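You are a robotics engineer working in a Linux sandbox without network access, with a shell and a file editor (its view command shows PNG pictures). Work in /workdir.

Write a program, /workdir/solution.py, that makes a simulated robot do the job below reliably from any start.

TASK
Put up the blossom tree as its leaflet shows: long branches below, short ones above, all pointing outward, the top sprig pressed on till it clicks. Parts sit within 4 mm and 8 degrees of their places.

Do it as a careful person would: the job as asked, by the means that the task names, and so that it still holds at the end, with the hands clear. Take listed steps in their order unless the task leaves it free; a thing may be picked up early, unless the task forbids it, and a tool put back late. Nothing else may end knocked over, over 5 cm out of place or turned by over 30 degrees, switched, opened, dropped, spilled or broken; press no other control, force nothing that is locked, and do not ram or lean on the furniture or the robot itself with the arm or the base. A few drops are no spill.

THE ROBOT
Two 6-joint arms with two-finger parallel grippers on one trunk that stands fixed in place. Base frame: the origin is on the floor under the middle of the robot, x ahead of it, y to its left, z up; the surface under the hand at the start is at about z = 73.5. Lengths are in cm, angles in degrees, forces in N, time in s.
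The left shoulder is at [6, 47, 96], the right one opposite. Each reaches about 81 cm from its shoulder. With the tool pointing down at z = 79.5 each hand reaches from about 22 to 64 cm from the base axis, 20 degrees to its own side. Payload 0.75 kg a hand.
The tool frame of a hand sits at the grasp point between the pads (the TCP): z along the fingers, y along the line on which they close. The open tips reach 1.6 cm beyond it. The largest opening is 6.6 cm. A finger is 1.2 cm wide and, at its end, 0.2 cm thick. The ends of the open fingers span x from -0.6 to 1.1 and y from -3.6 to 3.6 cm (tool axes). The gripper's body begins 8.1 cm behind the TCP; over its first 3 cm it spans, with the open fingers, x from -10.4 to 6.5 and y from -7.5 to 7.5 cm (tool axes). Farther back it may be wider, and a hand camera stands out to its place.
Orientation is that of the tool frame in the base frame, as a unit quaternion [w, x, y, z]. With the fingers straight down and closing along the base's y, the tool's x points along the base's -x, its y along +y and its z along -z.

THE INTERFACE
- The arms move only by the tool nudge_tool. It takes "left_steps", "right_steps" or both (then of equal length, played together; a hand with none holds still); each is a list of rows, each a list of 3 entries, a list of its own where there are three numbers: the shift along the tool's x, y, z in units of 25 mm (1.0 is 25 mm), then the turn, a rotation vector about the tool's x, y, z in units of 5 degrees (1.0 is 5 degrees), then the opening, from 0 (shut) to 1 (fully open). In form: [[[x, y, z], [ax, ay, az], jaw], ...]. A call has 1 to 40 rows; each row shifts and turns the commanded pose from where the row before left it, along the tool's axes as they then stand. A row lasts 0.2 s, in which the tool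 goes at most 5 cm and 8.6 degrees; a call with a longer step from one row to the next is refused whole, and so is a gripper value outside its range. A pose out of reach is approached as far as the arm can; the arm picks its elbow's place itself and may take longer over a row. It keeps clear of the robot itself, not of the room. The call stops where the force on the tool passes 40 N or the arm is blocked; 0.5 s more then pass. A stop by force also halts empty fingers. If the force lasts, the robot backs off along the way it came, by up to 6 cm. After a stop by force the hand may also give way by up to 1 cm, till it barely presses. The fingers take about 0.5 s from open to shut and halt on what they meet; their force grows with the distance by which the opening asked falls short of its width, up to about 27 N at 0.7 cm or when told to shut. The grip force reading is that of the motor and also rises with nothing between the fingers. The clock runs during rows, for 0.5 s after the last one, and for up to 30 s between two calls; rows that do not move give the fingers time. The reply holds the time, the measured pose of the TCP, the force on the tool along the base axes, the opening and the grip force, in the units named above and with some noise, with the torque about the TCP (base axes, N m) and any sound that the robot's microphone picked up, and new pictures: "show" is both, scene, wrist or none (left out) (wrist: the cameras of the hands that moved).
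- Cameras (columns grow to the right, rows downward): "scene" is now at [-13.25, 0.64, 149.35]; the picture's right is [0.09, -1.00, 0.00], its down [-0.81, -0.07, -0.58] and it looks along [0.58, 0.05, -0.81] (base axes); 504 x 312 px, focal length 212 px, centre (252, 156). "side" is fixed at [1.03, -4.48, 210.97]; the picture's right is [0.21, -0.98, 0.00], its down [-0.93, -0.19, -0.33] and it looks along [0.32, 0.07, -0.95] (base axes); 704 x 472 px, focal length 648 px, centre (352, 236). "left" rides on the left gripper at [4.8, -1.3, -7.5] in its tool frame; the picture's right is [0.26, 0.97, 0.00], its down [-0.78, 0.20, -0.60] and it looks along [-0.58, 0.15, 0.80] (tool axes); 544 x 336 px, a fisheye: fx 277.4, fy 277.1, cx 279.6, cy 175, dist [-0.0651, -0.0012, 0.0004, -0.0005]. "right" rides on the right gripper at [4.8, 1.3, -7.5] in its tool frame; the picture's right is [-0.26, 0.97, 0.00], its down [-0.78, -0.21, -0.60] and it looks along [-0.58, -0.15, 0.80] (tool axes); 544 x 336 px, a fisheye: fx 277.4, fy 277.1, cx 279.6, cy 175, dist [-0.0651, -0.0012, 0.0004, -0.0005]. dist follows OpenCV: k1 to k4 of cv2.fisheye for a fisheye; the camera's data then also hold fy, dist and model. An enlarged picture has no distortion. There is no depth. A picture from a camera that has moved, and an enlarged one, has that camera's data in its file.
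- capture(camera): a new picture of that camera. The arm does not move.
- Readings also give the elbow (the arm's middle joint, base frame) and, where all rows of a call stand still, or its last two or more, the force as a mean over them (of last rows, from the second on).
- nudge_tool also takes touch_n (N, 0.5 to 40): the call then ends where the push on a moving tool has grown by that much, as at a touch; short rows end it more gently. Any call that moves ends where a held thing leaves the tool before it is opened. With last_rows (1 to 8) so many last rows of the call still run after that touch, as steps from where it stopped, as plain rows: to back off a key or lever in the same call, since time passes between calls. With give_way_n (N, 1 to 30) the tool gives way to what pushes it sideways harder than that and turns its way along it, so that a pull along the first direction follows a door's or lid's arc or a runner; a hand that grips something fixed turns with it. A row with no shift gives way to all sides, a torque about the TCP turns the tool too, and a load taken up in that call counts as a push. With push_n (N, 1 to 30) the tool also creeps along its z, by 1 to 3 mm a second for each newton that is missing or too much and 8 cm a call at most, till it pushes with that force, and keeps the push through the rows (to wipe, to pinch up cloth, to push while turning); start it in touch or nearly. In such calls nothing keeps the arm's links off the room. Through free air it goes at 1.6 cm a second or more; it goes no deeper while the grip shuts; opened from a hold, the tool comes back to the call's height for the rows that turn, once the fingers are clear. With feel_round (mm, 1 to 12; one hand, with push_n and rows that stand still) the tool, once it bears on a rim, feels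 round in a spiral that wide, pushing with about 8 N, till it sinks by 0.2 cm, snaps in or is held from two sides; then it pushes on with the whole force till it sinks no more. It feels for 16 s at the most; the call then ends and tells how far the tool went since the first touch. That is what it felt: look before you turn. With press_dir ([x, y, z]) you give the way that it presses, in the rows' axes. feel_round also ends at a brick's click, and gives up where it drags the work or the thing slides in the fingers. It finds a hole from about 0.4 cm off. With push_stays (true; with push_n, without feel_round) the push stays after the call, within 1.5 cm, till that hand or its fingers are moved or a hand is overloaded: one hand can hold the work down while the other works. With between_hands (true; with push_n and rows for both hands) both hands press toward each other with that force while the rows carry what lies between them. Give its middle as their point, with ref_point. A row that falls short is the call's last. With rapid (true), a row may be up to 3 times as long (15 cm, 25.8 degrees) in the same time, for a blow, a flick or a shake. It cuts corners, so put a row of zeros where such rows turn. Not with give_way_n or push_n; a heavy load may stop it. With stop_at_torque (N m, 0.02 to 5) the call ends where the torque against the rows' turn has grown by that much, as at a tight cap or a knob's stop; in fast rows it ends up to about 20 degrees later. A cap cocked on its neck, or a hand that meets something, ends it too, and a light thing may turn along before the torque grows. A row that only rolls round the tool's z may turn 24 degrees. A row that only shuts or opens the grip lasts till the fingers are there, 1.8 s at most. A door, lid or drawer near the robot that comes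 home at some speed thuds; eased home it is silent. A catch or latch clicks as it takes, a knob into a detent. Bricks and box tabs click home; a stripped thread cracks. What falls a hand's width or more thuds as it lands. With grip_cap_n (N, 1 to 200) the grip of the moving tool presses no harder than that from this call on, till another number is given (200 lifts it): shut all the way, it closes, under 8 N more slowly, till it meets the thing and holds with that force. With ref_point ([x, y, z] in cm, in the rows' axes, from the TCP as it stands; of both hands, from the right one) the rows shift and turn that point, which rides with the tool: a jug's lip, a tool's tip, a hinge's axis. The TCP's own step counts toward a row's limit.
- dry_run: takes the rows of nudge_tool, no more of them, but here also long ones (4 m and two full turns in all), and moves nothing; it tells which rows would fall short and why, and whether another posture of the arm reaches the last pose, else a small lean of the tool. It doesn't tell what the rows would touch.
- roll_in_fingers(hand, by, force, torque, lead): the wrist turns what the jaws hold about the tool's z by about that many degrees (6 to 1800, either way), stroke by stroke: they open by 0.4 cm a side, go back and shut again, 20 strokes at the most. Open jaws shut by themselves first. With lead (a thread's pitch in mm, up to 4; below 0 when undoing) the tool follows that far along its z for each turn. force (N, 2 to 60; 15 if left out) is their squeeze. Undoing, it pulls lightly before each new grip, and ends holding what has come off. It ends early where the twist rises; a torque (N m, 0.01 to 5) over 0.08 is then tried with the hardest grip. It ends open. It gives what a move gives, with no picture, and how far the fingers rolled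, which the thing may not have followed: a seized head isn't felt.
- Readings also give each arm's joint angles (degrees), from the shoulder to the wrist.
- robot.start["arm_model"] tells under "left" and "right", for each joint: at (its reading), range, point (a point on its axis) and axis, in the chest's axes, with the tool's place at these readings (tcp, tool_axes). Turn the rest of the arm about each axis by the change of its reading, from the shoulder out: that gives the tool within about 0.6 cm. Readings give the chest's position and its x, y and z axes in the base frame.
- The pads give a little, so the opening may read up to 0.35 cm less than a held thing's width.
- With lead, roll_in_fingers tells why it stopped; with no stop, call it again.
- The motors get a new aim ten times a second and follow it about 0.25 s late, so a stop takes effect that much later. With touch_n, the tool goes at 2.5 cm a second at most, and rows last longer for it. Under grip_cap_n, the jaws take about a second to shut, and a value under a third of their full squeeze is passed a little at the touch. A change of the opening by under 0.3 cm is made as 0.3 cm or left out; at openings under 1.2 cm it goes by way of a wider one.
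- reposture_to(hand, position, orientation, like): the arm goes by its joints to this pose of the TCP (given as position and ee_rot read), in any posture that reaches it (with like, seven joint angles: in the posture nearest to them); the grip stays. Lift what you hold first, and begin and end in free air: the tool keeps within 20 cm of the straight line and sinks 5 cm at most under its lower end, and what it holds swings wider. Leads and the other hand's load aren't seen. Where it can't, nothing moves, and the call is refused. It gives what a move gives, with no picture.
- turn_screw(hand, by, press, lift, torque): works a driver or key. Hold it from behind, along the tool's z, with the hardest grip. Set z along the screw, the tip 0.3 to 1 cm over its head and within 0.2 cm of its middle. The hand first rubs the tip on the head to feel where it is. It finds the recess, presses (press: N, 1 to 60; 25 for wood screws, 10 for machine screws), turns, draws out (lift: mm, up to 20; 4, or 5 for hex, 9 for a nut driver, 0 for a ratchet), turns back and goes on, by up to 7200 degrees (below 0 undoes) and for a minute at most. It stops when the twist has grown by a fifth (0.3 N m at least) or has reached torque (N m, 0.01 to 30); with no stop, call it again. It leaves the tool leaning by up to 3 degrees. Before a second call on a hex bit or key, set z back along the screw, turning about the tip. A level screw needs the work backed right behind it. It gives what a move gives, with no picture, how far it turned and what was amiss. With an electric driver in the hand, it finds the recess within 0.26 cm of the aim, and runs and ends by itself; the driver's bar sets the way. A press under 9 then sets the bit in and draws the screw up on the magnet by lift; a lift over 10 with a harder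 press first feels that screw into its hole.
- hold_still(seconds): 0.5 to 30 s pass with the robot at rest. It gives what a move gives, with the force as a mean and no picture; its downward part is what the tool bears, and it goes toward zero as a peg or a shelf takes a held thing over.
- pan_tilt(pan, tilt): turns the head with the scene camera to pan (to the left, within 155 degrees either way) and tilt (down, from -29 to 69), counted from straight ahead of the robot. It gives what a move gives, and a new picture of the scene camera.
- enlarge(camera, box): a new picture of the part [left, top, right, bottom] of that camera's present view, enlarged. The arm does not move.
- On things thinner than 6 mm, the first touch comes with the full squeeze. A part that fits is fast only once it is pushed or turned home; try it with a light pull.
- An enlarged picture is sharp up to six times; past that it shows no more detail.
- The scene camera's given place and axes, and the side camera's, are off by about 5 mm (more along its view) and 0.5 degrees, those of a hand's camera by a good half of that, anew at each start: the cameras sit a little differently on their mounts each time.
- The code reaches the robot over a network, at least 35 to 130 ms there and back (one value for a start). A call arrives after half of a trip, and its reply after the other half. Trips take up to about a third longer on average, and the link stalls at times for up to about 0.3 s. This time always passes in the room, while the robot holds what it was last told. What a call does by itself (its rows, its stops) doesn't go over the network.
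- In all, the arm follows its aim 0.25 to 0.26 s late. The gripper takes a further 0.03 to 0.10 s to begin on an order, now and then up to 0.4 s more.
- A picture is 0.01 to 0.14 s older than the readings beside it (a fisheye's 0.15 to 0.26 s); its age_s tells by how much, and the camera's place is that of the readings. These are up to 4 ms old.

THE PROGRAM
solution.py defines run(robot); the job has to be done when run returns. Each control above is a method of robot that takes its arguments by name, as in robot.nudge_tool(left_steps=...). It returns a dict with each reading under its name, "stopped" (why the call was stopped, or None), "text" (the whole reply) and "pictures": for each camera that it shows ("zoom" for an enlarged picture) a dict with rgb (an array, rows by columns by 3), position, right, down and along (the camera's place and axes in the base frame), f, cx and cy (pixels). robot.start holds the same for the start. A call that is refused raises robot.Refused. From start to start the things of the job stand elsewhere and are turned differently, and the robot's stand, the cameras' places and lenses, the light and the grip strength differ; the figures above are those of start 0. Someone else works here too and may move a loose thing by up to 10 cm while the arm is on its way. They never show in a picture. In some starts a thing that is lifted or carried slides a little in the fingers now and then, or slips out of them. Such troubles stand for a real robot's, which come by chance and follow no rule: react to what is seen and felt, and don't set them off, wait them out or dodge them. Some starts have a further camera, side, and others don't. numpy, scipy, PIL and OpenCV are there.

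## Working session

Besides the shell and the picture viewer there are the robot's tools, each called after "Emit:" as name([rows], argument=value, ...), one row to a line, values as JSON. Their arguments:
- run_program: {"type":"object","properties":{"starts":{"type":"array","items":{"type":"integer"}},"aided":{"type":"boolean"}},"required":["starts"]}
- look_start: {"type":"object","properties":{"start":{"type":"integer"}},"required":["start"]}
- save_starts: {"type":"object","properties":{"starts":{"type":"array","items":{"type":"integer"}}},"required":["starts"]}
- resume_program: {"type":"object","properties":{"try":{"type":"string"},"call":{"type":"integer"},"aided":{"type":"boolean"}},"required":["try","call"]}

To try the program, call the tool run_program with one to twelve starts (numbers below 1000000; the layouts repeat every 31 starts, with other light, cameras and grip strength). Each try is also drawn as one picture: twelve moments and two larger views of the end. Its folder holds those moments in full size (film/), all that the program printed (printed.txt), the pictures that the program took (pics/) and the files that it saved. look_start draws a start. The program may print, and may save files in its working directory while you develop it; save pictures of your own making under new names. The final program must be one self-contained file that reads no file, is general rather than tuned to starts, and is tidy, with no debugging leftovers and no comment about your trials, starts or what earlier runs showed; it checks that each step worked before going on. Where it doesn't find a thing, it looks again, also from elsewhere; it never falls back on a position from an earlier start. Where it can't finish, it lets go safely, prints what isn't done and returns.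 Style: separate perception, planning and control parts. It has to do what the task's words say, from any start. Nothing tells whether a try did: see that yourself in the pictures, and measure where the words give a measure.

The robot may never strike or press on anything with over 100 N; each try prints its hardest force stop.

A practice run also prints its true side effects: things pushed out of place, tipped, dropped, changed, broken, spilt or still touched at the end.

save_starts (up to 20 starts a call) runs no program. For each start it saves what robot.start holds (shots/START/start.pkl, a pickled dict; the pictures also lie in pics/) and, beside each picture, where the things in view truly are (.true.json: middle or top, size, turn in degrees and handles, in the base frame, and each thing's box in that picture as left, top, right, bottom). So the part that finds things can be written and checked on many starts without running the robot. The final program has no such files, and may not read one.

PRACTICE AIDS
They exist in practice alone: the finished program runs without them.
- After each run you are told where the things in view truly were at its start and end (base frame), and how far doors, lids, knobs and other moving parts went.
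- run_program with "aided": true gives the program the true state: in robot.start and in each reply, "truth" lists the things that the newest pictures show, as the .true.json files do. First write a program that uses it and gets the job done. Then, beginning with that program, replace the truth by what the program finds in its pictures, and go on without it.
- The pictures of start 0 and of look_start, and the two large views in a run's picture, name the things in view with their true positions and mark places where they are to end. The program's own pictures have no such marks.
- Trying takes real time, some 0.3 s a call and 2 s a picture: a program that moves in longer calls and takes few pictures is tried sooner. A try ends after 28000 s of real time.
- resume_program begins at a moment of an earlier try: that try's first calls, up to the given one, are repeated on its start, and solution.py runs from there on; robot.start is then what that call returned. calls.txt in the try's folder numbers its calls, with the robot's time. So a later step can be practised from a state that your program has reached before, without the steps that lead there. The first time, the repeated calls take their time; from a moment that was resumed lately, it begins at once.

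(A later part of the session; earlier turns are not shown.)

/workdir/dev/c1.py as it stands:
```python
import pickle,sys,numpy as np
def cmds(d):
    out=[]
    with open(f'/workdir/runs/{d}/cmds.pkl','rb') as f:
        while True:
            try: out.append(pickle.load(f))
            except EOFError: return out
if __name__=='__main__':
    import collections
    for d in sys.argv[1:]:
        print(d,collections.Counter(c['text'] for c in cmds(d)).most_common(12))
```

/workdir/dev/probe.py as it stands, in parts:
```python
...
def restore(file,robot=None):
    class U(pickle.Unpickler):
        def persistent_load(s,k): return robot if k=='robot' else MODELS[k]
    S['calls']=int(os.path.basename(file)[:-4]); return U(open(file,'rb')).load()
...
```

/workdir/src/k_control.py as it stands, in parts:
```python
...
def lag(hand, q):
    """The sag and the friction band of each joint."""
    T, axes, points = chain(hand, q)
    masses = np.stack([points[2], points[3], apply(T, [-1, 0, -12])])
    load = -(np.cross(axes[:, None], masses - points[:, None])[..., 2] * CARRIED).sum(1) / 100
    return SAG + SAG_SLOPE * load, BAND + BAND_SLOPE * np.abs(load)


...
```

```bash
cd /workdir; ls runs/011_start11 runs/011_start11/ck; tail -28 runs/011_start11/log.txt | cut -c1-170; cat > dev/c4.py <<'E'
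from c1 import *
from k_control import *
np.set_printoptions(precision=2,suppress=True,linewidth=200)
for d in sys.argv[1:]:
  for c in cmds(d):
    D=np.degrees; h=c['hand']; sag,band=lag(h,c['read']); e=D(c['aims'][-1]-c['read']-sag)
    if c['by']=='follow' and (np.abs(e)-D(band)).max()>.7: print(d,c['call'],h[0],len(c['aims']),'q',D(c['read']).round(),'lead',e,'band',D(band),c['force'])
E
dev/py dev/c4.py 012_start18 012_start11 012_start6
```

```text
runs/011_start11:
calls.txt
ck
film
film.png
log.txt
ov
pics
printed.txt
solution.py

runs/011_start11/ck:
129.pkl
147.pkl
38.pkl
74.pkl
92.pkl
[160 250s]  measure long
[162 250s]   obs l:lo 12/13 s:lo 7/8 -> long 0.22cm 6.3d truth d[ 0.51  0.12 -0.21] tilt 4.7|6 yaw 90.7|89.0
[162 250s] put (np.float64(0.6958515433184719), 1) take 8.79513389428958
[162 250s] insert long  [40 58 42 26 29 52]
[162 250s]  go left [40 58 42 26 29 52]
[163 258s] Traceback (most recent call last):
  File "/workdir/dev/exp1.py", line 42, in run
    save(J,m.name); J.step(m)
                    ~~~~~~^^^
  File "/workdir/dev/exp1.py", line 31, in step
    self.seat=put[2]; self.insert(b,put[2],put[3])
                      ~~~~~~~~~~~^^^^^^^^^^^^^^^^^
  File "/workdir/dev/probe.py", line 70, in g
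    try: return f(self,*a,**k)
                ~^^^^^^^^^^^^^
  File "/workdir/src/m_skills.py", line 204, in insert
    self.go(hand, q, also=[nearest_posture(hand, goal(0), q)])
    ~~~~~~~^^^^^^^^^^^^^^^^^^^^^^^^^^^^^^^^^^^^^^^^^^^^^^^^^^^
  File "/workdir/dev/probe.py", line 70, in g
    try: return f(self,*a,**k)
                ~^^^^^^^^^^^^^
  File "/workdir/src/m_skills.py", line 59, in go
    self.run(hand, path)
    ~~~~~~~~^^^^^^^^^^^^
  File "/workdir/src/m_skills.py", line 49, in run
    raise Setback(f"the {hand} arm did not get where it was sent")
h_motion.Setback: the left arm did not get where it was sent

012_start18 93 l 3 q [  74.   53.   61.  104.  -34. -155.] lead [ 0.05  0.77 -0.73  0.75 -0.14 -0.86] band [0.23 0.73 0.41 0.12 0.07 0.15] [-3.0, 10.1, 1.7]
012_start18 131 r 1 q [ 24.  41.  94. 114.  67.  41.] lead [-0.14  0.82  0.07 -0.89 -0.63  0.4 ] band [0.23 0.64 0.37 0.13 0.11 0.15] [-2.6, -1.3, 4.8]
012_start18 135 r 1 q [ 23.  41.  93. 113.  67.  42.] lead [ 0.05  1.15  0.36 -1.57 -0.87  0.35] band [0.23 0.64 0.37 0.13 0.11 0.15] [-1.2, -0.4, 8.5]
012_start18 139 r 1 q [ 23.  40.  93. 111.  67.  42.] lead [ 0.19  1.69  0.63 -2.15 -0.97  0.45] band [0.23 0.64 0.37 0.13 0.11 0.15] [0.0, 0.2, 10.9]
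012_start18 143 r 1 q [ 23.  40.  93. 109.  67.  43.] lead [ 0.54  2.22  1.49 -2.98 -1.58  0.3 ] band [0.23 0.64 0.37 0.13 0.11 0.15] [0.7, 1.6, 15.6]
012_start18 147 r 1 q [ 23.  38.  93. 106.  64.  43.] lead [ 0.55  2.1   1.7  -2.84 -0.98 -0.29] band [0.23 0.64 0.37 0.13 0.11 0.15] [7.7, 4.3, 14.0]
012_start18 151 r 1 q [ 23.  38.  94. 105.  63.  42.] lead [ 0.72  2.99  2.64 -4.29 -1.31 -0.87] band [0.23 0.63 0.37 0.13 0.11 0.15] [12.9, 8.1, 21.6]
012_start18 155 r 1 q [ 23.  38.  96. 111.  65.  40.] lead [ 0.62  0.08  0.6   0.87  0.39 -0.4 ] band [0.23 0.63 0.36 0.13 0.11 0.15] [3.7, 2.2, -1.3]
012_start18 176 l 1 q [ 41.  40.  93.  81.  55. -47.] lead [ 0.16  0.67 -0.11  0.78 -0.05 -0.94] band [0.23 0.64 0.37 0.13 0.1  0.15] [-3.2, 4.6, 2.8]
012_start18 213 r 3 q [  -9.    4.  152.   62.   40. -104.] lead [-0.55  0.23  0.5   1.04 -0.22 -1.23] band [0.23 0.37 0.29 0.11 0.1  0.15] [4.4, 0.0, -2.9]
012_start18 216 r 4 q [  -7.   11.  152.   71.   37. -112.] lead [ 0.6   0.78 -0.13  1.14 -0.24 -1.38] band [0.23 0.38 0.26 0.1  0.1  0.15] [-2.4, -0.9, 3.4]
012_start18 218 r 4 q [  -3.   16.  152.   81.   34. -120.] lead [ 0.37  0.97 -0.42  0.71  0.18 -1.11] band [0.23 0.4  0.25 0.1  0.1  0.15] [-3.3, -1.0, 3.2]
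012_start18 242 r 1 q [ 23.  12. 115.  84.  30. -78.] lead [-0.06  0.77 -0.35  0.91 -0.31 -0.89] band [0.23 0.52 0.39 0.11 0.08 0.15] [-4.7, -1.9, 1.5]
012_start11 51 r 3 q [  28.   27.   92. -100.  -26.   82.] lead [-0.25  0.68 -0.68  0.93 -0.26 -0.32] band [0.23 0.62 0.41 0.12 0.07 0.15] [-6.8, -3.4, 0.5]
012_start11 130 r 1 q [ 55.  44.  74. -84.  68. 113.] lead [-0.13  0.9   0.65  1.41 -0.31 -0.04] band [0.23 0.68 0.39 0.14 0.09 0.15] [3.2, 4.0, 6.0]
012_start11 134 r 1 q [ 55.  44.  74. -84.  68. 113.] lead [ 0.34  2.    1.58  2.66 -0.62 -0.03] band [0.23 0.68 0.39 0.14 0.09 0.15] [6.8, 6.1, 14.5]
012_start11 138 r 1 q [ 55.  43.  75. -83.  68. 114.] lead [ 0.47  2.65  1.73  3.46 -0.89  0.36] band [0.23 0.68 0.39 0.14 0.09 0.15] [5.0, 1.3, 17.9]
012_start11 142 r 1 q [ 55.  43.  76. -82.  67. 114.] lead [ 0.58  3.13  2.35  4.96 -0.8   0.62] band [0.23 0.68 0.39 0.14 0.09 0.15] [9.1, 7.7, 21.1]
012_start11 146 r 1 q [ 55.  41.  77. -80.  66. 115.] lead [ 0.64  3.56  2.82  5.55 -0.74  0.71] band [0.23 0.67 0.39 0.14 0.09 0.15] [11.1, 5.5, 24.2]
012_start11 150 r 1 q [ 55.  42.  79. -87.  66. 116.] lead [ 0.32  0.82  0.96 -0.62  0.21  1.12] band [0.23 0.67 0.39 0.14 0.1  0.15] [2.1, 1.8, 1.9]
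012_start11 164 r 4 q [ 27.  30. 148. 147.  64. 148.] lead [-1.15  2.56 -0.65  0.66 -1.33 -0.36] band [0.23 0.45 0.23 0.09 0.12 0.15] [-9.9, -1.3, 27.2]
012_start11 165 r 5 q [ 27.  31. 146. 147.  65. 149.] lead [-0.6   6.08 -3.23  3.35 -3.53 -0.37] band [0.23 0.46 0.23 0.09 0.12 0.15] [1.4, 1.6, 0.4]
012_start6 3 l 3 q [  3. -29. 110.  -1.  88.   4.] lead [-0.79 -0.43  0.86  0.05 -0.41 -0.93] band [0.23 0.3  0.42 0.09 0.09 0.15] [5.1, -1.2, 3.7]
012_start6 19 l 1 q [ 74.  28.  74.  -7.  49. 132.] lead [ 0.04  1.11 -1.24  0.25  0.62  0.07] band [0.23 0.64 0.42 0.1  0.09 0.15] [-2.5, 8.2, -1.3]
012_start6 34 r 3 q [  31.   47.   53.   37.   86. -159.] lead [-0.23  1.15 -1.28  0.26  0.76 -0.15] band [0.23 0.7  0.4  0.13 0.08 0.15] [-10.1, -4.9, 0.1]
012_start6 36 r 1 q [  2. -29. 111.  -1.  87.   6.] lead [ 0.18 -0.06  0.05 -0.17  0.19  0.86] band [0.23 0.3  0.42 0.09 0.09 0.15] [3.8, 1.2, 2.7]
012_start6 37 r 1 q [ 29.   4. 130.  73.  53. -75.] lead [ 0.08  0.71  0.65  0.39  0.05 -0.93] band [0.23 0.45 0.36 0.13 0.09 0.15] [0.6, 0.4, 4.0]
012_start6 52 r 3 q [ 42.  38.  58.  17.  59. -32.] lead [-0.22  1.2  -1.71  0.14  0.53 -0.11] band [0.23 0.69 0.42 0.11 0.1  0.15] [-7.2, -6.2, -3.0]
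012_start6 53 l 1 q [28. 36. 93. 72. 54. 16.] lead [-0.1   0.42 -0.77 -0.52  0.24  0.9 ] band [0.23 0.63 0.37 0.12 0.09 0.15] [-5.0, 2.5, 3.8]
012_start6 57 r 2 q [ 42.  39.  56.  17.  59. -32.] lead [ 0.27  0.95 -1.25  0.06  0.11  0.03] band [0.23 0.7  0.42 0.11 0.1  0.15] [-8.7, -8.0, -3.6]
012_start6 83 r 4 q [ 34.  53.  63.  -4.  49. -10.] lead [-0.09  1.15 -1.17 -0.39  0.26  0.36] band [0.23 0.72 0.4  0.09 0.09 0.15] [-8.0, -4.0, 2.6]
```

```bash
cd /workdir; cat > dev/exp2.py <<'E'
def run(robot):
    print(robot.start['text'])
    r=robot.nudge_tool(left_steps=[[[0,0,0],[0,0,0],0]]*5); print(r['left_joint angles'],r['left_position'],r['left_ft_force'])
    r=robot.nudge_tool(left_steps=[[[0,0,0],[0,0,0],0]]*15); print(r['left_joint angles'],r['left_position'],r['left_ft_force'])
E
tail -5 runs/011_start11/calls.txt
```

```text
159 248.5 s nudge_tool
160 250.2 s nudge_tool
161 250.3 s enlarge
162 250.4 s enlarge
163 257.9 s nudge_tool
```

Emit:
resume_program(try="011_start11", call=163)

```text
start 11: the program ran to its end; ended at 263 s after 2 calls; force stops 0; side effects: mai branch1 is still touched; picture: runs/016_start11/film.png
truly, at the start (base frame, cm): blue glazed pot middle [54.2, -9.9, 77.1], turned -90.0 degrees; tree trunk middle [36.6, -4.0, 82.7], turned -67.0 degrees; long branch middle [34.7, 10.0, 78.8], turned 90.0 degrees; long branch middle [43.9, 10.0, 78.8], turned 90.0 degrees; long branch middle [53.1, 10.0, 78.8], turned 90.0 degrees; long branch middle [61.5, 10.4, 77.0], turned -96.0 degrees; short branch middle [32.6, -28.7, 76.4], turned -161.0 degrees; short branch middle [38.2, -23.9, 76.4], turned -16.0 degrees; short branch middle [56.7, -31.1, 76.4], turned 49.0 degrees; top sprig middle [63.9, -27.4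, 75.5], turned 3.0 degrees; blossom tree work board middle [60.2, -9.9, 75.4], turned -90.0 degrees
truly, at the end (base frame, cm): blue glazed pot middle [53.9, -9.6, 77.1], turned -90.0 degrees; tree trunk middle [53.9, -9.6, 85.0], turned -89.0 degrees; long branch middle [46.4, -2.5, 87.4], turned 136.0 degrees; long branch middle [62.0, -2.7, 92.7], turned 44.0 degrees; long branch middle [52.8, 10.3, 78.8], turned 90.0 degrees; long branch middle [61.1, 10.7, 77.0], turned -96.0 degrees; short branch middle [32.3, -28.4, 76.4], turned -160.0 degrees; short branch middle [38.0, -23.6, 76.4], turned -16.0 degrees; short branch middle [56.5, -30.8, 76.4], turned 49.0 degrees; top sprig middle [63.7, -27.1, 75.5], turned 3.0 degrees; blossom tree work board middle [59.9, -9.6, 75.4], turned -90.0 degrees; blossom tree leaflet middle [79.8, -9.7, 87.7], turned -90.0 degrees
truly, parts that move: red gift box front wall turns from 90 (shut) to 0 (open) degrees: 0 at the start, 0 to 0 on the way, 0 at the end; red gift box right front ear turns from 90 (shut) to 0 (open) degrees: -0 at the start, -0 to -0 on the way, -0 at the end; red gift box left front ear turns from 90 (shut) to 0 (open) degrees: -0 at the start, -0 to -0 on the way, -0 at the end
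time_s: 257.9
left_position: [59.64, -3.89, 92.09]
left_ee_rot: [0.171, -0.214, 0.86, -0.43]
left_ft_force: [-11.9, 9.3, -0.4]
left_ft_torque: [-0.06, -0.08, -0.01]
left_grip_width: 0.94
left_gripper_force: 26.5
left_joint angles: [40.4, 56.2, 0.0, 41.8, 23.6, 29.8, 53.4]
left_elbow: [27.5, 28.68, 107.69]
right_position: [47.52, -7.9, 91.82]
right_ee_rot: [-0.263, 0.897, -0.351, -0.049]
right_ft_force: [1.5, 1.9, -0.6]
right_ft_torque: [0.01, -0.01, 0.02]
right_grip_width: 2.31
right_gripper_force: 0.0
right_joint angles: [36.2, 31.2, 0.0, 77.6, 27.0, 50.7, -114.6]
right_elbow: [22.61, -34.79, 118.6]
left joints allow a turn about the tool's z of: [230.0, -120.0]
chest position: [-0.01, 0.01, 96.0]
chest axes: [[1.0, 0.0, 0.0], [0.0, 1.0, 0.0], [0.0, 0.0, 1.0]]
head pan, tilt: [-3.0, 50.0]
[40.4, 56.3, 0.0, 41.7, 23.6, 29.8, 53.4] [59.64, -3.91, 92.11] [-9.6, 9.3, -0.8]
[40.5, 56.3, 0.0, 41.6, 23.6, 29.8, 53.4] [59.66, -3.96, 92.12] [-8.6, 8.3, 0.9]
```

```bash
cd /workdir; sed -n 1,200p runs/011_start11/log.txt | grep -v 'go \|checkpoint\|park' | sed -n 12,75p | cut -c1-190; cat > dev/c3.py <<'E'
from c1 import *
from probe import *
J=restore('/workdir/runs/011_start11/ck/147.pkl'); R=J.room
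print(np.degrees(R.belief.value['joints','left']))
E
dev/py dev/c3.py
```

```text
[29 61s]  obs r:tr 132/146 -> trunk 0.23cm 0.2d truth d[ 0.21 -0.46  0.11] tilt 0.0|0 yaw -67.7|-67.0
[31 65s]  obs r:tr 124/138 -> trunk 0.05cm 0.0d truth d[ 0.25 -0.44  0.12] tilt 0.0|0 yaw -67.7|-67.0
[33 69s]  obs r:tr 117/135 -> trunk 0.47cm 0.3d truth d[ 0.62 -0.15  0.21] tilt 0.1|0 yaw -67.4|-67.0
[35 75s]  obs r:po 110/115 -> pot 0.26cm 0.1d truth d[0.81 0.08 0.02] tilt 0.1|0 yaw 0.0|-90.0
[37 83s]  obs r:tr 114/127 -> trunk 0.05cm 0.0d truth d[0.78 0.01 0.15] tilt 0.1|0 yaw -67.3|-67.0
[38 87s] inspect right trunk
[42 96s]  obs r:tr 121/135 r:tr 120/131 -> trunk 0.01cm 0.0d truth d[0.79 0.   0.15] tilt 0.1|0 yaw -67.3|-67.0
[42 96s] site 0 ahead 0.2657848093496484
[42 96s] pick right trunk 273 [37 21 99 55 49 86]
[45 101s]  obs r:tr 80/89 -> trunk 0.05cm 0.0d truth d[ 0.78 -0.01  0.11] tilt 0.1|0 yaw -67.3|-67.0
[46 103s]  settle 0.14 0.3d -> 0.14 0.3d in 0
[47 104s]  settle 0.12 0.2d -> 0.12 0.2d in 0
[48 106s]  shut right 2.11 27.0
[49 108s]  measure trunk
[51 108s]   obs r:tr 44/50 s:tr 94/111 -> trunk 0.06cm 0.4d truth d[ 0.68 -0.    0.1 ] tilt 1.1|1 yaw -67.8|-68.0
[51 108s] put (np.float64(0.08885018059784341), None) take 6.7449606542973894
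[51 108s] insert trunk  [ 27  34  70  43  50 111]
[56 116s]  obs l:tr 20/29 r:tr 48/52 s:tr 89/106 l:po 86/93 r:po 19/24 s:po 102/122 -> trunk 0.11cm 0.1d truth d[0.77 0.05 0.02] tilt 0.4|0 yaw -90.0|-90.0 pot 0.11cm 0.1d truth d[0.74 0.04 
[62 122s]  settle 0.25 0.4d -> 0.24 0.3d in 5
[65 122s]  obs l:tr 19/29 r:tr 48/52 s:tr 90/107 l:po 87/95 r:po 19/23 s:po 103/125 -> trunk 0.01cm 0.0d truth d[0.76 0.07 0.09] tilt 0.4|0 yaw -90.0|-90.0 pot 0.02cm 0.0d truth d[0.74 0.04 
[71 129s]  settle 0.23 0.1d -> 0.35 0.3d in 5
[74 129s]  obs l:tr 24/41 r:tr 48/51 s:tr 92/110 l:po 86/96 r:po 19/27 s:po 101/123 -> trunk 0.02cm 0.1d truth d[0.75 0.06 0.01] tilt 0.2|0 yaw -89.8|-90.0 pot 0.03cm 0.0d truth d[0.71 0.03 
[74 129s]  hover tip [ 0.17 -0.09  2.89] turn [-0.25 -0.1   0.18] F [2.2, 0.9, -4.6] w 2.11
[75 132s]  at 2.4 tip [-0.13  0.12  2.88] turn [ 0.14  0.15 -0.17] F [1.6, 0.0, 1.9] w 2.11
[76 134s]  at 1.1 tip [-0.2   0.23  1.7 ] turn [ 0.23  0.31 -0.55] F [1.1, 0.5, 0.9] w 2.11
[77 137s]  at 0.0 tip [-0.22  0.27  0.58] turn [ 0.34  0.39 -0.5 ] F [0.2, 0.3, 1.0] w 2.11
[80 137s]  obs l:tr 41/60 r:tr 48/55 s:tr 94/114 l:po 83/90 r:po 21/31 s:po 103/120 -> trunk 0.16cm 1.5d truth d[0.7  0.09 0.11] tilt 0.9|1 yaw -90.5|-91.0 pot 0.03cm 0.1d truth d[0.73 0.02 
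[80 137s]  seen tip [ 0.02 -0.03  0.6 ] turn [-0.66 -0.7  -0.52] F [0.2, 0.3, 1.0] w 2.11
[81 139s]  push 4 tip [0.   0.02 0.23] turn [ 0.14 -0.37  0.39] F [6.3, 3.1, -0.2] w 2.11
[82 140s]  push 10 tip [0.2  0.14 0.19] turn [ 0.61 -0.81  0.5 ] F [5.4, 3.7, 5.3] w 2.11
[85 140s]  obs l:tr 44/57 r:tr 48/51 s:tr 98/116 l:po 80/87 r:po 20/32 s:po 101/120 -> trunk 0.09cm 0.9d truth d[0.74 0.01 0.02] tilt 0.1|0 yaw -89.6|-90.0 pot 0.01cm 0.0d truth d[0.73 0.01 
[85 140s]  seen tip [-0.01  0.02  0.2 ] turn [ 0.11 -0.02  0.41] F [5.4, 3.7, 5.3] w 2.11
[86 142s]  eased tip [-0.13  0.04  0.26] turn [-0.04  0.22  0.01] F [0.7, -0.1, -0.1] w 2.11
[92 146s]  obs l:tr 44/58 r:tr 82/87 s:tr 112/134 l:po 82/89 r:po 27/42 s:po 102/122 -> trunk 0.07cm 0.2d truth d[0.75 0.06 0.11] tilt 0.1|0 yaw -90.0|-90.0 pot 0.03cm 0.0d truth d[0.73 0.03
[92 146s]  free [-0.04  0.02  0.2 ] [-0.05  0.01 -0.02]
[92 146s] inspect right long
[96 160s]  parts lo[35 10]/2 of 8
[96 160s] site 3 ahead 1.8576276495554183
[96 160s] pick right long 621 [ 71  43  76 -35  42   7]
[100 172s]  obs r:lo 16/16 -> long 0.03cm 0.6d truth d[ 0.78 -0.14 -0.04] tilt 1.9|2 yaw 89.9|90.0
[101 174s]  settle 0.10 0.2d -> 0.10 0.2d in 0
[102 175s]  settle 0.11 0.4d -> 0.11 0.4d in 0
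[103 177s]  shut right 0.94 27.2
[104 178s]  measure long
[106 178s]   obs r:lo 18/19 s:lo 0/0 -> long 0.13cm 3.5d truth d[ 0.75 -0.08 -0.1 ] tilt 0.9|1 yaw 88.0|88.0
[106 178s] put (np.float64(0.6507720378217916), 2) take 7.090978315457666
[106 178s] insert long  [  39   36   71   24   48 -107]
[111 188s]  obs l:lo 16/17 r:lo 13/18 s:lo 5/6 l:tr 86/95 r:tr 29/30 s:tr 37/45 -> long 0.07cm 0.3d truth d[0.75 0.02 0.02] tilt 0.1|0 yaw 134.4|134.0 trunk 0.01cm 0.2d truth d[0.76 0.07 0.1
[117 194s]  settle 0.44 0.2d -> 0.43 0.7d in 5
[120 194s]  obs l:lo 15/16 r:lo 12/17 s:lo 5/6 l:tr 81/90 r:tr 28/29 s:tr 25/31 -> long 0.01cm 0.1d truth d[0.74 0.05 0.04] tilt 0.7|1 yaw 135.2|135.0 trunk 0.01cm 0.1d truth d[0.78 0.08 0.1
[126 201s]  settle 0.35 0.7d -> 0.21 0.6d in 5
[129 201s]  obs l:lo 15/16 r:lo 12/18 s:lo 5/5 l:tr 77/84 r:tr 28/29 s:tr 26/32 -> long 0.02cm 0.2d truth d[0.71 0.11 0.06] tilt 0.5|1 yaw 135.0|135.0 trunk 0.02cm 0.0d truth d[0.76 0.09 0.1
[129 201s]  hover tip [-0.08 -0.17  2.37] turn [-0.44  0.18 -0.09] F [0.6, 0.5, -0.5] w 0.92
[130 204s]  at 1.5 tip [0.03 0.06 1.56] turn [ 0.11 -0.1  -0.24] F [1.2, 0.7, 2.0] w 0.92
[131 205s]  at 0.7 tip [ 0.02 -0.    0.75] turn [ 0.1  -0.12 -0.08] F [0.0, 0.9, 2.7] w 0.92
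[132 207s]  at 0.0 tip [0.   0.03 0.04] turn [ 0.08 -0.06 -0.13] F [1.0, 0.8, 2.2] w 0.92
[135 207s]  obs l:lo 8/8 r:lo 8/13 s:lo 1/2 l:tr 67/77 r:tr 25/28 s:tr 8/11 -> long 0.03cm 0.7d truth d[0.78 0.07 0.06] tilt 0.3|0 yaw 134.3|135.0 trunk 0.02cm 0.2d truth d[0.75 0.08 0.1 ] t
[135 207s]  seen tip [0.01 0.03 0.03] turn [ 0.18 -0.23 -1.02] F [1.0, 0.8, 2.2] w 0.92
[136 209s]  push 4 tip [ 0.12  0.17 -0.04] turn [ 0.46 -0.19  0.15] F [-5.9, -4.4, 2.6] w 0.92
[137 210s]  push 10 tip [ 0.1   0.24 -0.1 ] turn [0.65 0.04 0.01] F [0.6, 1.3, 4.3] w 0.92
[140 210s]  obs l:lo 9/12 r:lo 9/17 s:lo 1/4 l:tr 66/78 r:tr 25/27 s:tr 9/11 -> long 0.07cm 1.0d truth d[0.78 0.08 0.03] tilt 1.0|1 yaw 135.5|135.0 trunk 0.13cm 1.5d truth d[0.72 0.11 0.02] 
[140 210s]  seen tip [-0.01  0.05 -0.01] turn [ 0.58  0.05 -0.95] F [0.6, 1.3, 4.3] w 0.92
[141 213s]  eased tip [-0.01  0.05  0.02] turn [ 0.36 -0.13 -0.29] F [3.4, 3.2, -1.6] w 0.92
[147 218s]  obs l:lo 14/15 r:lo 13/15 s:lo 13/13 l:tr 92/101 r:tr 28/31 s:tr 43/53 -> long 0.05cm 1.1d truth d[0.67 0.12 0.06] tilt 1.9|2 yaw 136.3|136.0 trunk 0.11cm 1.0d truth d[0.71 0.04 
[-0.87 -0.15 -0.04  2.3  -1.59 -1.71]
```

```bash
cd /workdir; grep -A16 '147 218s\]  free' runs/011_start11/log.txt | cut -c1-190; grep -c . runs/012_start6/log.txt; tail -22 runs/012_start6/log.txt | head -12 | cut -c1-170; ls runs/012_start6/ov | tail -8
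```

```text
[147 218s]  free [0.03 0.02 0.03] [ 0.31  1.85 -0.09]
[147 218s] checkpoint long
[147 218s] inspect left long
[151 229s]  parts lo[45 10]/1 of 7
[151 229s] site 3 ahead 3.499339940291801
[151 229s] pick left long 575 [ 65  37 107  86 -46  35]
[151 229s]  go left [ 65  37 107  86 -46  35] 2.27 
[154 242s]  obs l:lo 16/16 -> long 0.17cm 0.7d truth d[ 0.53 -0.02  0.13] tilt 1.3|2 yaw 90.0|90.0
[156 245s]  settle 0.17 0.5d -> 0.13 0.4d in 1
[158 247s]  settle 0.18 0.3d -> 0.09 0.1d in 1
[159 248s]  shut left 0.96 27.2
[160 250s]  measure long
[162 250s]   obs l:lo 12/13 s:lo 7/8 -> long 0.22cm 6.3d truth d[ 0.51  0.12 -0.21] tilt 4.7|6 yaw 90.7|89.0
[162 250s] put (np.float64(0.6958515433184719), 1) take 8.79513389428958
[162 250s] insert long  [40 58 42 26 29 52]
[162 250s]  go left [40 58 42 26 29 52]
[163 258s] Traceback (most recent call last):
75
[98 158s]   obs l:sp 2/7 r:sp 2/9 s:sp 1/1 -> sprig LOST
[100 158s]   obs r:sp 4/7 s:sp 0/0 -> sprig LOST
[100 158s] Traceback (most recent call last):
  File "/workdir/dev/exp1.py", line 46, in run
    save(J,m.name); J.step(m)
                    ~~~~~~^^^
  File "/workdir/dev/exp1.py", line 27, in step
    self.pick(h,b,k,q)
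    ~~~~~~~~~^^^^^^^^^
  File "/workdir/dev/probe.py", line 70, in g
    try: return f(self,*a,**k)
                ~^^^^^^^^^^^^^
0060_trunk_pot.jpg
0072_trunk_pot.jpg
0076_parts.jpg
0079_sprig.jpg
0090_sprig.jpg
0094_sprig.jpg
0098_sprig.jpg
0100_sprig.jpg
```

```bash
cd /workdir; grep -n -A14 'pick .* sprig' runs/012_start6/log.txt | cut -c1-150; python - <<'E'
import cv2,numpy as np
ims=[cv2.imread(f'/workdir/runs/012_start6/ov/{n}_sprig.jpg') for n in ('0079','0090','0094','0098')]
print([i.shape for i in ims])
rows=[np.hstack(ims[:2]),ims[2],ims[3]]
W=max(r.shape[1] for r in rows); cv2.imwrite('/tmp/a.png',np.vstack([np.pad(r,((0,0),(0,W-r.shape[1]),(0,0))) for r in rows]))
E
```

```text
46:[76 126s] pick right sprig 418 [ 34  47  66  -4  53 -14]
47-[76 126s]  go right [ 34  47  66  -4  53 -14] 3.4000000000000004 
48-[79 133s]  obs r:sp 12/13 -> sprig 0.03cm 0.2d 
49-[82 136s]  settle 0.34 0.6d -> 0.09 0.2d in 2
50-[86 141s]  settle 0.27 0.5d -> 0.20 0.7d in 3
51-[87 142s]  shut right 1.43 32.9
52-[88 144s]  measure sprig
53-[90 144s]   obs r:sp 4/8 s:sp 2/3 -> sprig LOST
54-[94 153s]   obs l:sp 2/2 r:sp 2/9 s:sp 0/0 -> sprig LOST
55-[98 158s]   obs l:sp 2/7 r:sp 2/9 s:sp 1/1 -> sprig LOST
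56-[100 158s]   obs r:sp 4/7 s:sp 0/0 -> sprig LOST
57-[100 158s] Traceback (most recent call last):
58-  File "/workdir/dev/exp1.py", line 46, in run
59-    save(J,m.name); J.step(m)
60-                    ~~~~~~^^^
[(440, 440, 3), (440, 1150, 3), (440, 1590, 3), (440, 1590, 3)]
```

View /tmp/a.png

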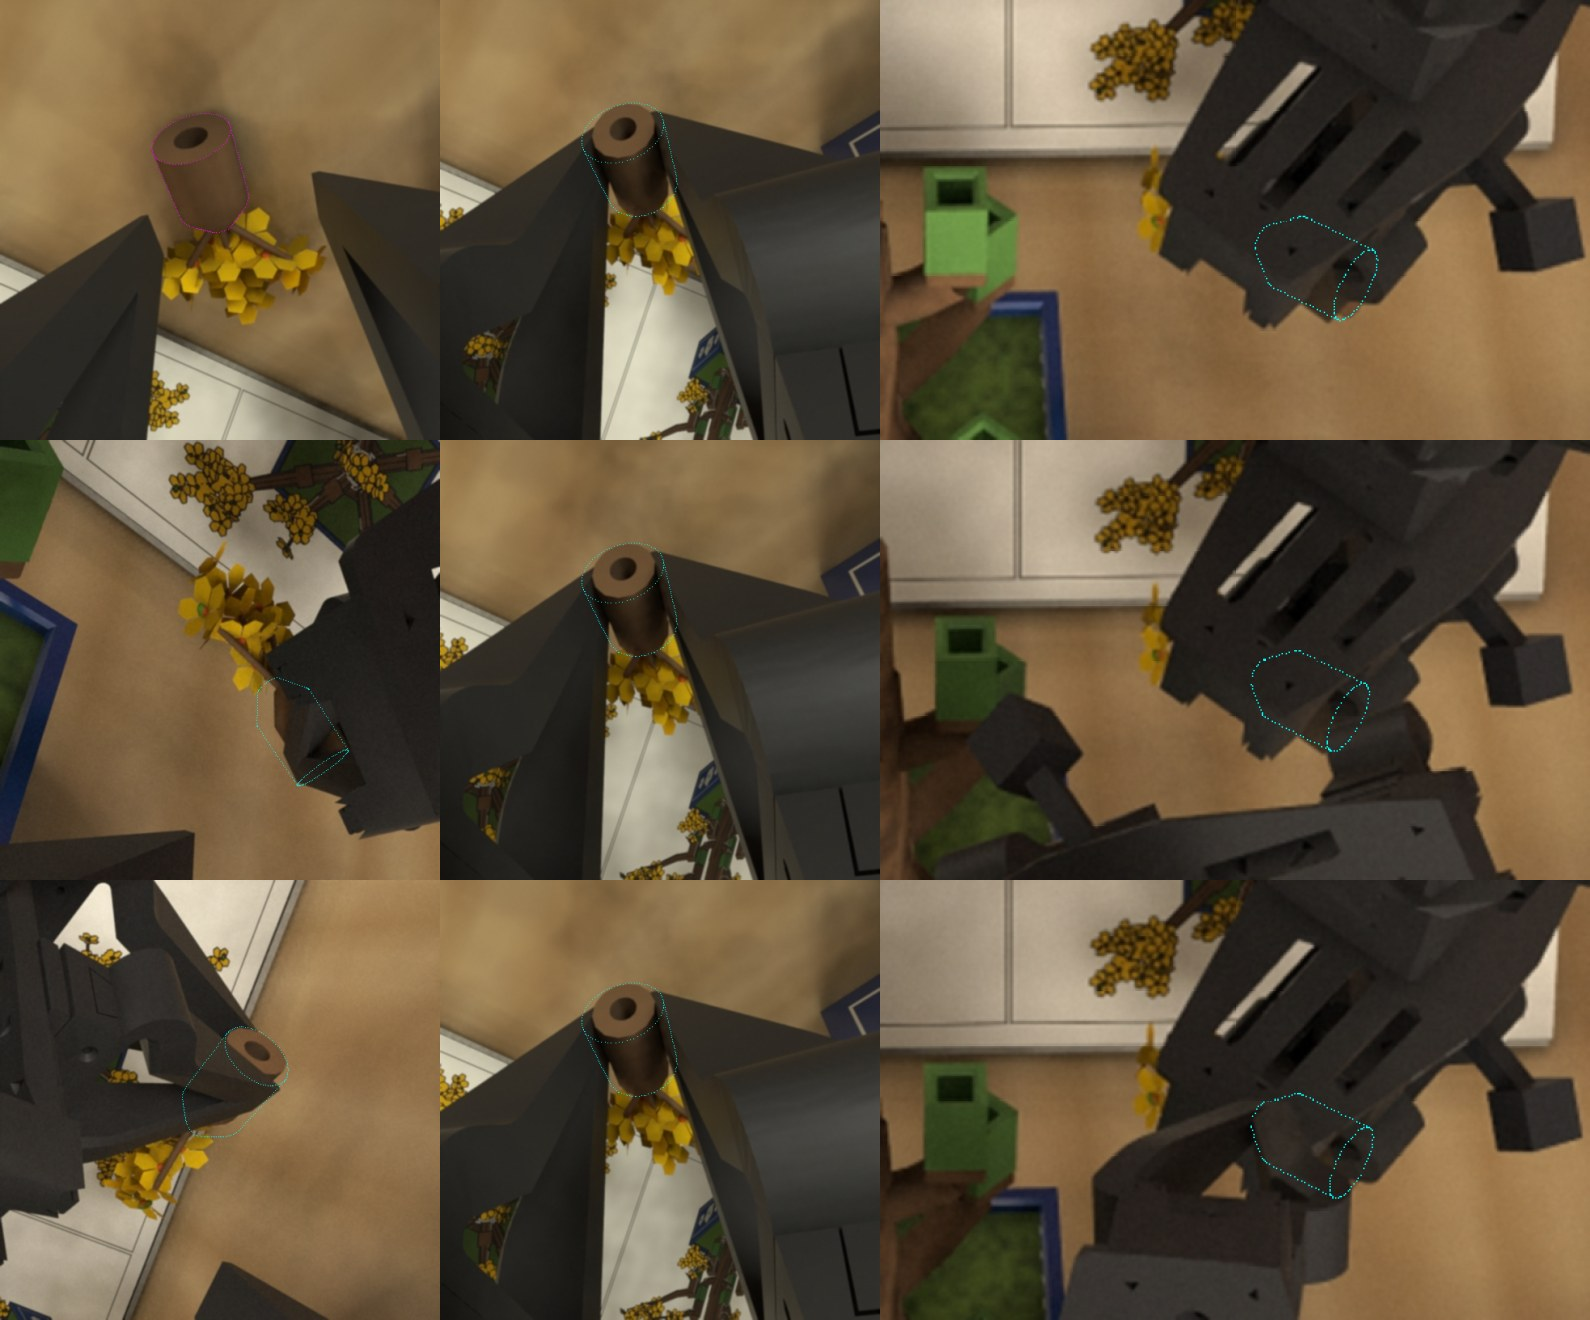

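```bash
cd /workdir; cat > dev/exp2.py <<'E'
def run(robot):
    for cap in (6,10,14,18,22,26,30,200,20,10):
        r=robot.nudge_tool(right_steps=[[[0,0,0],[0,0,0],0]]*6,grip_cap_n=cap); print(cap,r['right_grip_width'],r['right_gripper_force'],r['time_s'],[l for l in r['text'].splitlines() if 'heard' in l])
    r=robot.nudge_tool(right_steps=[[[0,0,0],[0,0,0],.6]]*6,show='wrist')
E
```

```text
(no output)
```

Emit:
resume_program(try="012_start6", call=86)

```text
start 6: the program ran to its end; ended at 161 s after 11 calls; force stops 0; side effects: mai board is still touched; picture: runs/017_start6/film.png
truly, at the start (base frame, cm): blue glazed pot middle [48.7, -1.5, 77.1], turned -92.0 degrees; tree trunk middle [33.2, -6.0, 82.7], turned -128.0 degrees; long branch middle [29.8, 18.9, 78.8], turned 88.0 degrees; long branch middle [39.0, 18.7, 78.8], turned 88.0 degrees; long branch middle [48.2, 18.4, 78.8], turned 88.0 degrees; long branch middle [57.4, 18.1, 78.8], turned 88.0 degrees; short branch middle [42.2, -24.9, 76.4], turned 70.0 degrees; short branch middle [32.3, 9.0, 76.4], turned -148.0 degrees; short branch middle [46.7, -31.7, 75.9], turned -76.0 degrees; top sprig middle [57.8, -12.9, 75.5], turned 139.0 degrees; blossom tree work board middle [54.7, -1.7, 75.4], turned -92.0 degrees; blossom tree leaflet middle [74.6, -2.3, 87.7], turned -92.0 degrees
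truly, at the end (base frame, cm): blue glazed pot middle [48.7, -1.5, 77.1], turned -92.0 degrees; tree trunk middle [48.7, -1.6, 85.0], turned -92.0 degrees; long branch middle [29.8, 18.9, 78.8], turned 88.0 degrees; long branch middle [39.0, 18.7, 78.8], turned 88.0 degrees; long branch middle [48.2, 18.4, 78.8], turned 88.0 degrees; long branch middle [57.4, 18.1, 78.8], turned 88.0 degrees; short branch middle [42.2, -24.9, 76.4], turned 70.0 degrees; short branch middle [32.3, 9.0, 76.4], turned -148.0 degrees; short branch middle [46.7, -31.7, 75.9], turned -76.0 degrees; top sprig middle [57.6, -12.7, 75.5], turned 139.0 degrees; blossom tree work board middle [54.7, -1.7, 75.4], turned -92.0 degrees; blossom tree leaflet middle [74.6, -2.3, 87.7], turned -92.0 degrees
6 1.84 3.6 143.5 []
10 1.68 7.6 145.2 []
14 1.59 11.7 147.0 []
18 1.54 16.2 148.8 []
22 1.5 18.1 150.6 []
26 1.38 33.0 152.4 []
30 1.38 32.8 154.1 []
200 1.38 32.6 155.9 []
20 1.43 21.7 157.7 []
10 1.54 11.3 159.5 []
```

```bash
cd /workdir; for d in runs/01[012]_*; do echo $d; grep -h 'shut\|pick \|hand_over' $d/log.txt | cut -c1-60 | awk '{$1="";$2=""; printf "%s;", $0} END{print ""}' | sed 's/\[[^]]*\]//g'; done; ls runs/012_start18/ov | grep sprig; ls runs/012_start11/ov | grep sprig; python - <<'E'
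import cv2,numpy as np,glob
fs=[sorted(glob.glob(f'/workdir/runs/{d}/ov/*_sprig.jpg')) for d in ('012_start18','012_start11')]
ims=[cv2.imread(f)[:,:440] for F in fs for f in F[:2]]
im=cv2.imread(sorted(glob.glob('/workdir/runs/017_start6/pics/*right.png'))[-1])
cv2.imwrite('/tmp/a.png',np.hstack(ims))
E
```

```text
runs/010_start11

runs/010_start12

runs/011_start11
  pick right trunk 273 ;  shut right 2.11 27.0;  pick right long 621 ;  shut right 0.94 27.2;  pick left long 575 ;  shut left 0.96 27.2;
runs/011_start12
  pick left trunk 273 ;  shut left 2.11 32.6;  pick left long 55 ;  shut left 1.29 32.5;  pick left long 218 ;  shut left 0.9 32.8;  pick left long 356 ;  shut left 0.9 32.7;  hand_over long 136   [ 7;  shut left 0.9 33.0;
runs/012_start11
  pick right trunk 244 ;  shut right 2.16 27.1;  pick right sprig 513 ;  shut right 1.44 26.9;  pick right short 133 ;
runs/012_start18
  pick right trunk 104 ;  shut right 2.17 32.8;  pick right sprig 491 ;  shut right 1.49 33.0;  pick right short 347 ;  shut right 0.93 33.1;  pick right short 34  [ 4;  shut left 1.05 33.1;
runs/012_start6
  pick right trunk 274 ;  shut right 2.19 33.0;  pick right sprig 418 ;  shut right 1.43 32.9;
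0085_sprig.jpg
0092_sprig.jpg
0096_sprig.jpg
0100_sprig.jpg
0104_sprig.jpg
0110_sprig_trunk.jpg
0119_sprig_trunk.jpg
0130_sprig_trunk.jpg
0134_sprig_trunk.jpg
0138_sprig_trunk.jpg
0142_sprig_trunk.jpg
0146_sprig_trunk.jpg
0150_sprig_trunk.jpg
0154_sprig_trunk.jpg
0161_sprig_trunk.jpg
0086_sprig.jpg
0097_sprig.jpg
0099_sprig.jpg
0101_sprig.jpg
0103_sprig.jpg
0108_sprig_trunk.jpg
0114_sprig_trunk.jpg
0125_sprig_trunk.jpg
0129_sprig_trunk.jpg
0133_sprig_trunk.jpg
0137_sprig_trunk.jpg
0141_sprig_trunk.jpg
0145_sprig_trunk.jpg
0149_sprig_trunk.jpg
0156_sprig_trunk.jpg
```

View /tmp/a.png

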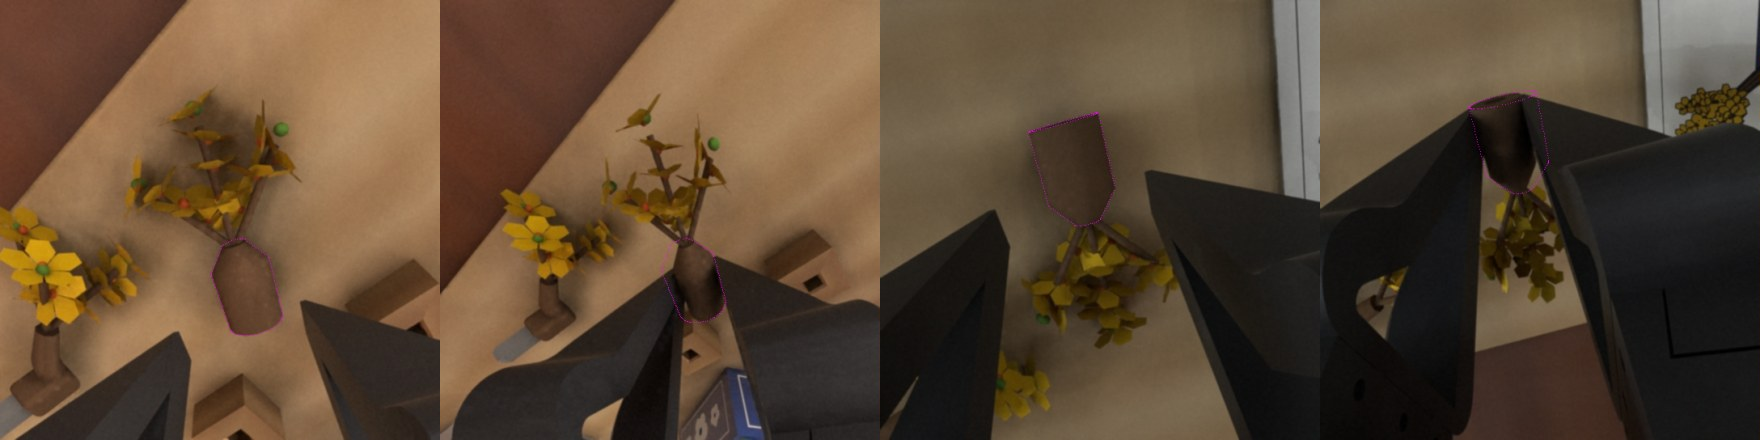

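```bash
cd /workdir; sed -n 46,60p runs/012_start18/log.txt | cut -c1-160;  python - <<'E'
import cv2,numpy as np,glob
rows=[cv2.imread(f'/workdir/runs/012_start18/ov/{n}.jpg')[:,:880] for n in ('0096_sprig','0100_sprig','0104_sprig','0110_sprig_trunk')]
cv2.imwrite('/tmp/a.png',np.vstack([np.hstack(rows[:2]),np.hstack(rows[2:])]))
E
```

```text
[82 128s] pick right sprig 491 [ 27  27 102   5  50 -43]
[82 128s]  go right [ 27  27 102   5  50 -43] 3.4000000000000004 
[85 134s]  obs r:sp 11/11 -> sprig 0.06cm 0.6d 
[86 136s]  settle 0.06 0.4d -> 0.06 0.4d in 0
[88 138s]  settle 0.14 0.4d -> 0.09 0.3d in 1
[89 140s]  shut right 1.49 33.0
[90 142s]  measure sprig
[92 142s]   obs r:sp 3/6 s:sp 4/5 -> sprig 0.20cm 0.2d 
[96 146s]   obs l:sp 3/5 r:sp 3/6 s:sp 4/5 -> sprig 0.08cm 1.0d 
[100 155s]   obs l:sp 4/8 r:sp 3/6 s:sp 4/6 -> sprig LOST
[104 160s]   obs l:sp 5/5 r:sp 3/6 s:sp 4/5 -> sprig 0.02cm 0.3d 
[105 165s] put (np.float64(0.646235029580552), 7) take inf
[105 165s] insert sprig  [ 24  38  94 112  67  43]
[105 165s]  go right [ 24  38  94 112  67  43]
[110 178s]  obs l:sp 8/9 r:sp 8/8 s:sp 3/4 l:tr 37/42 r:tr 53/59 s:tr 45/53 -> sprig 0.16cm 1.4d  trunk 0.02cm 0.1d 
```

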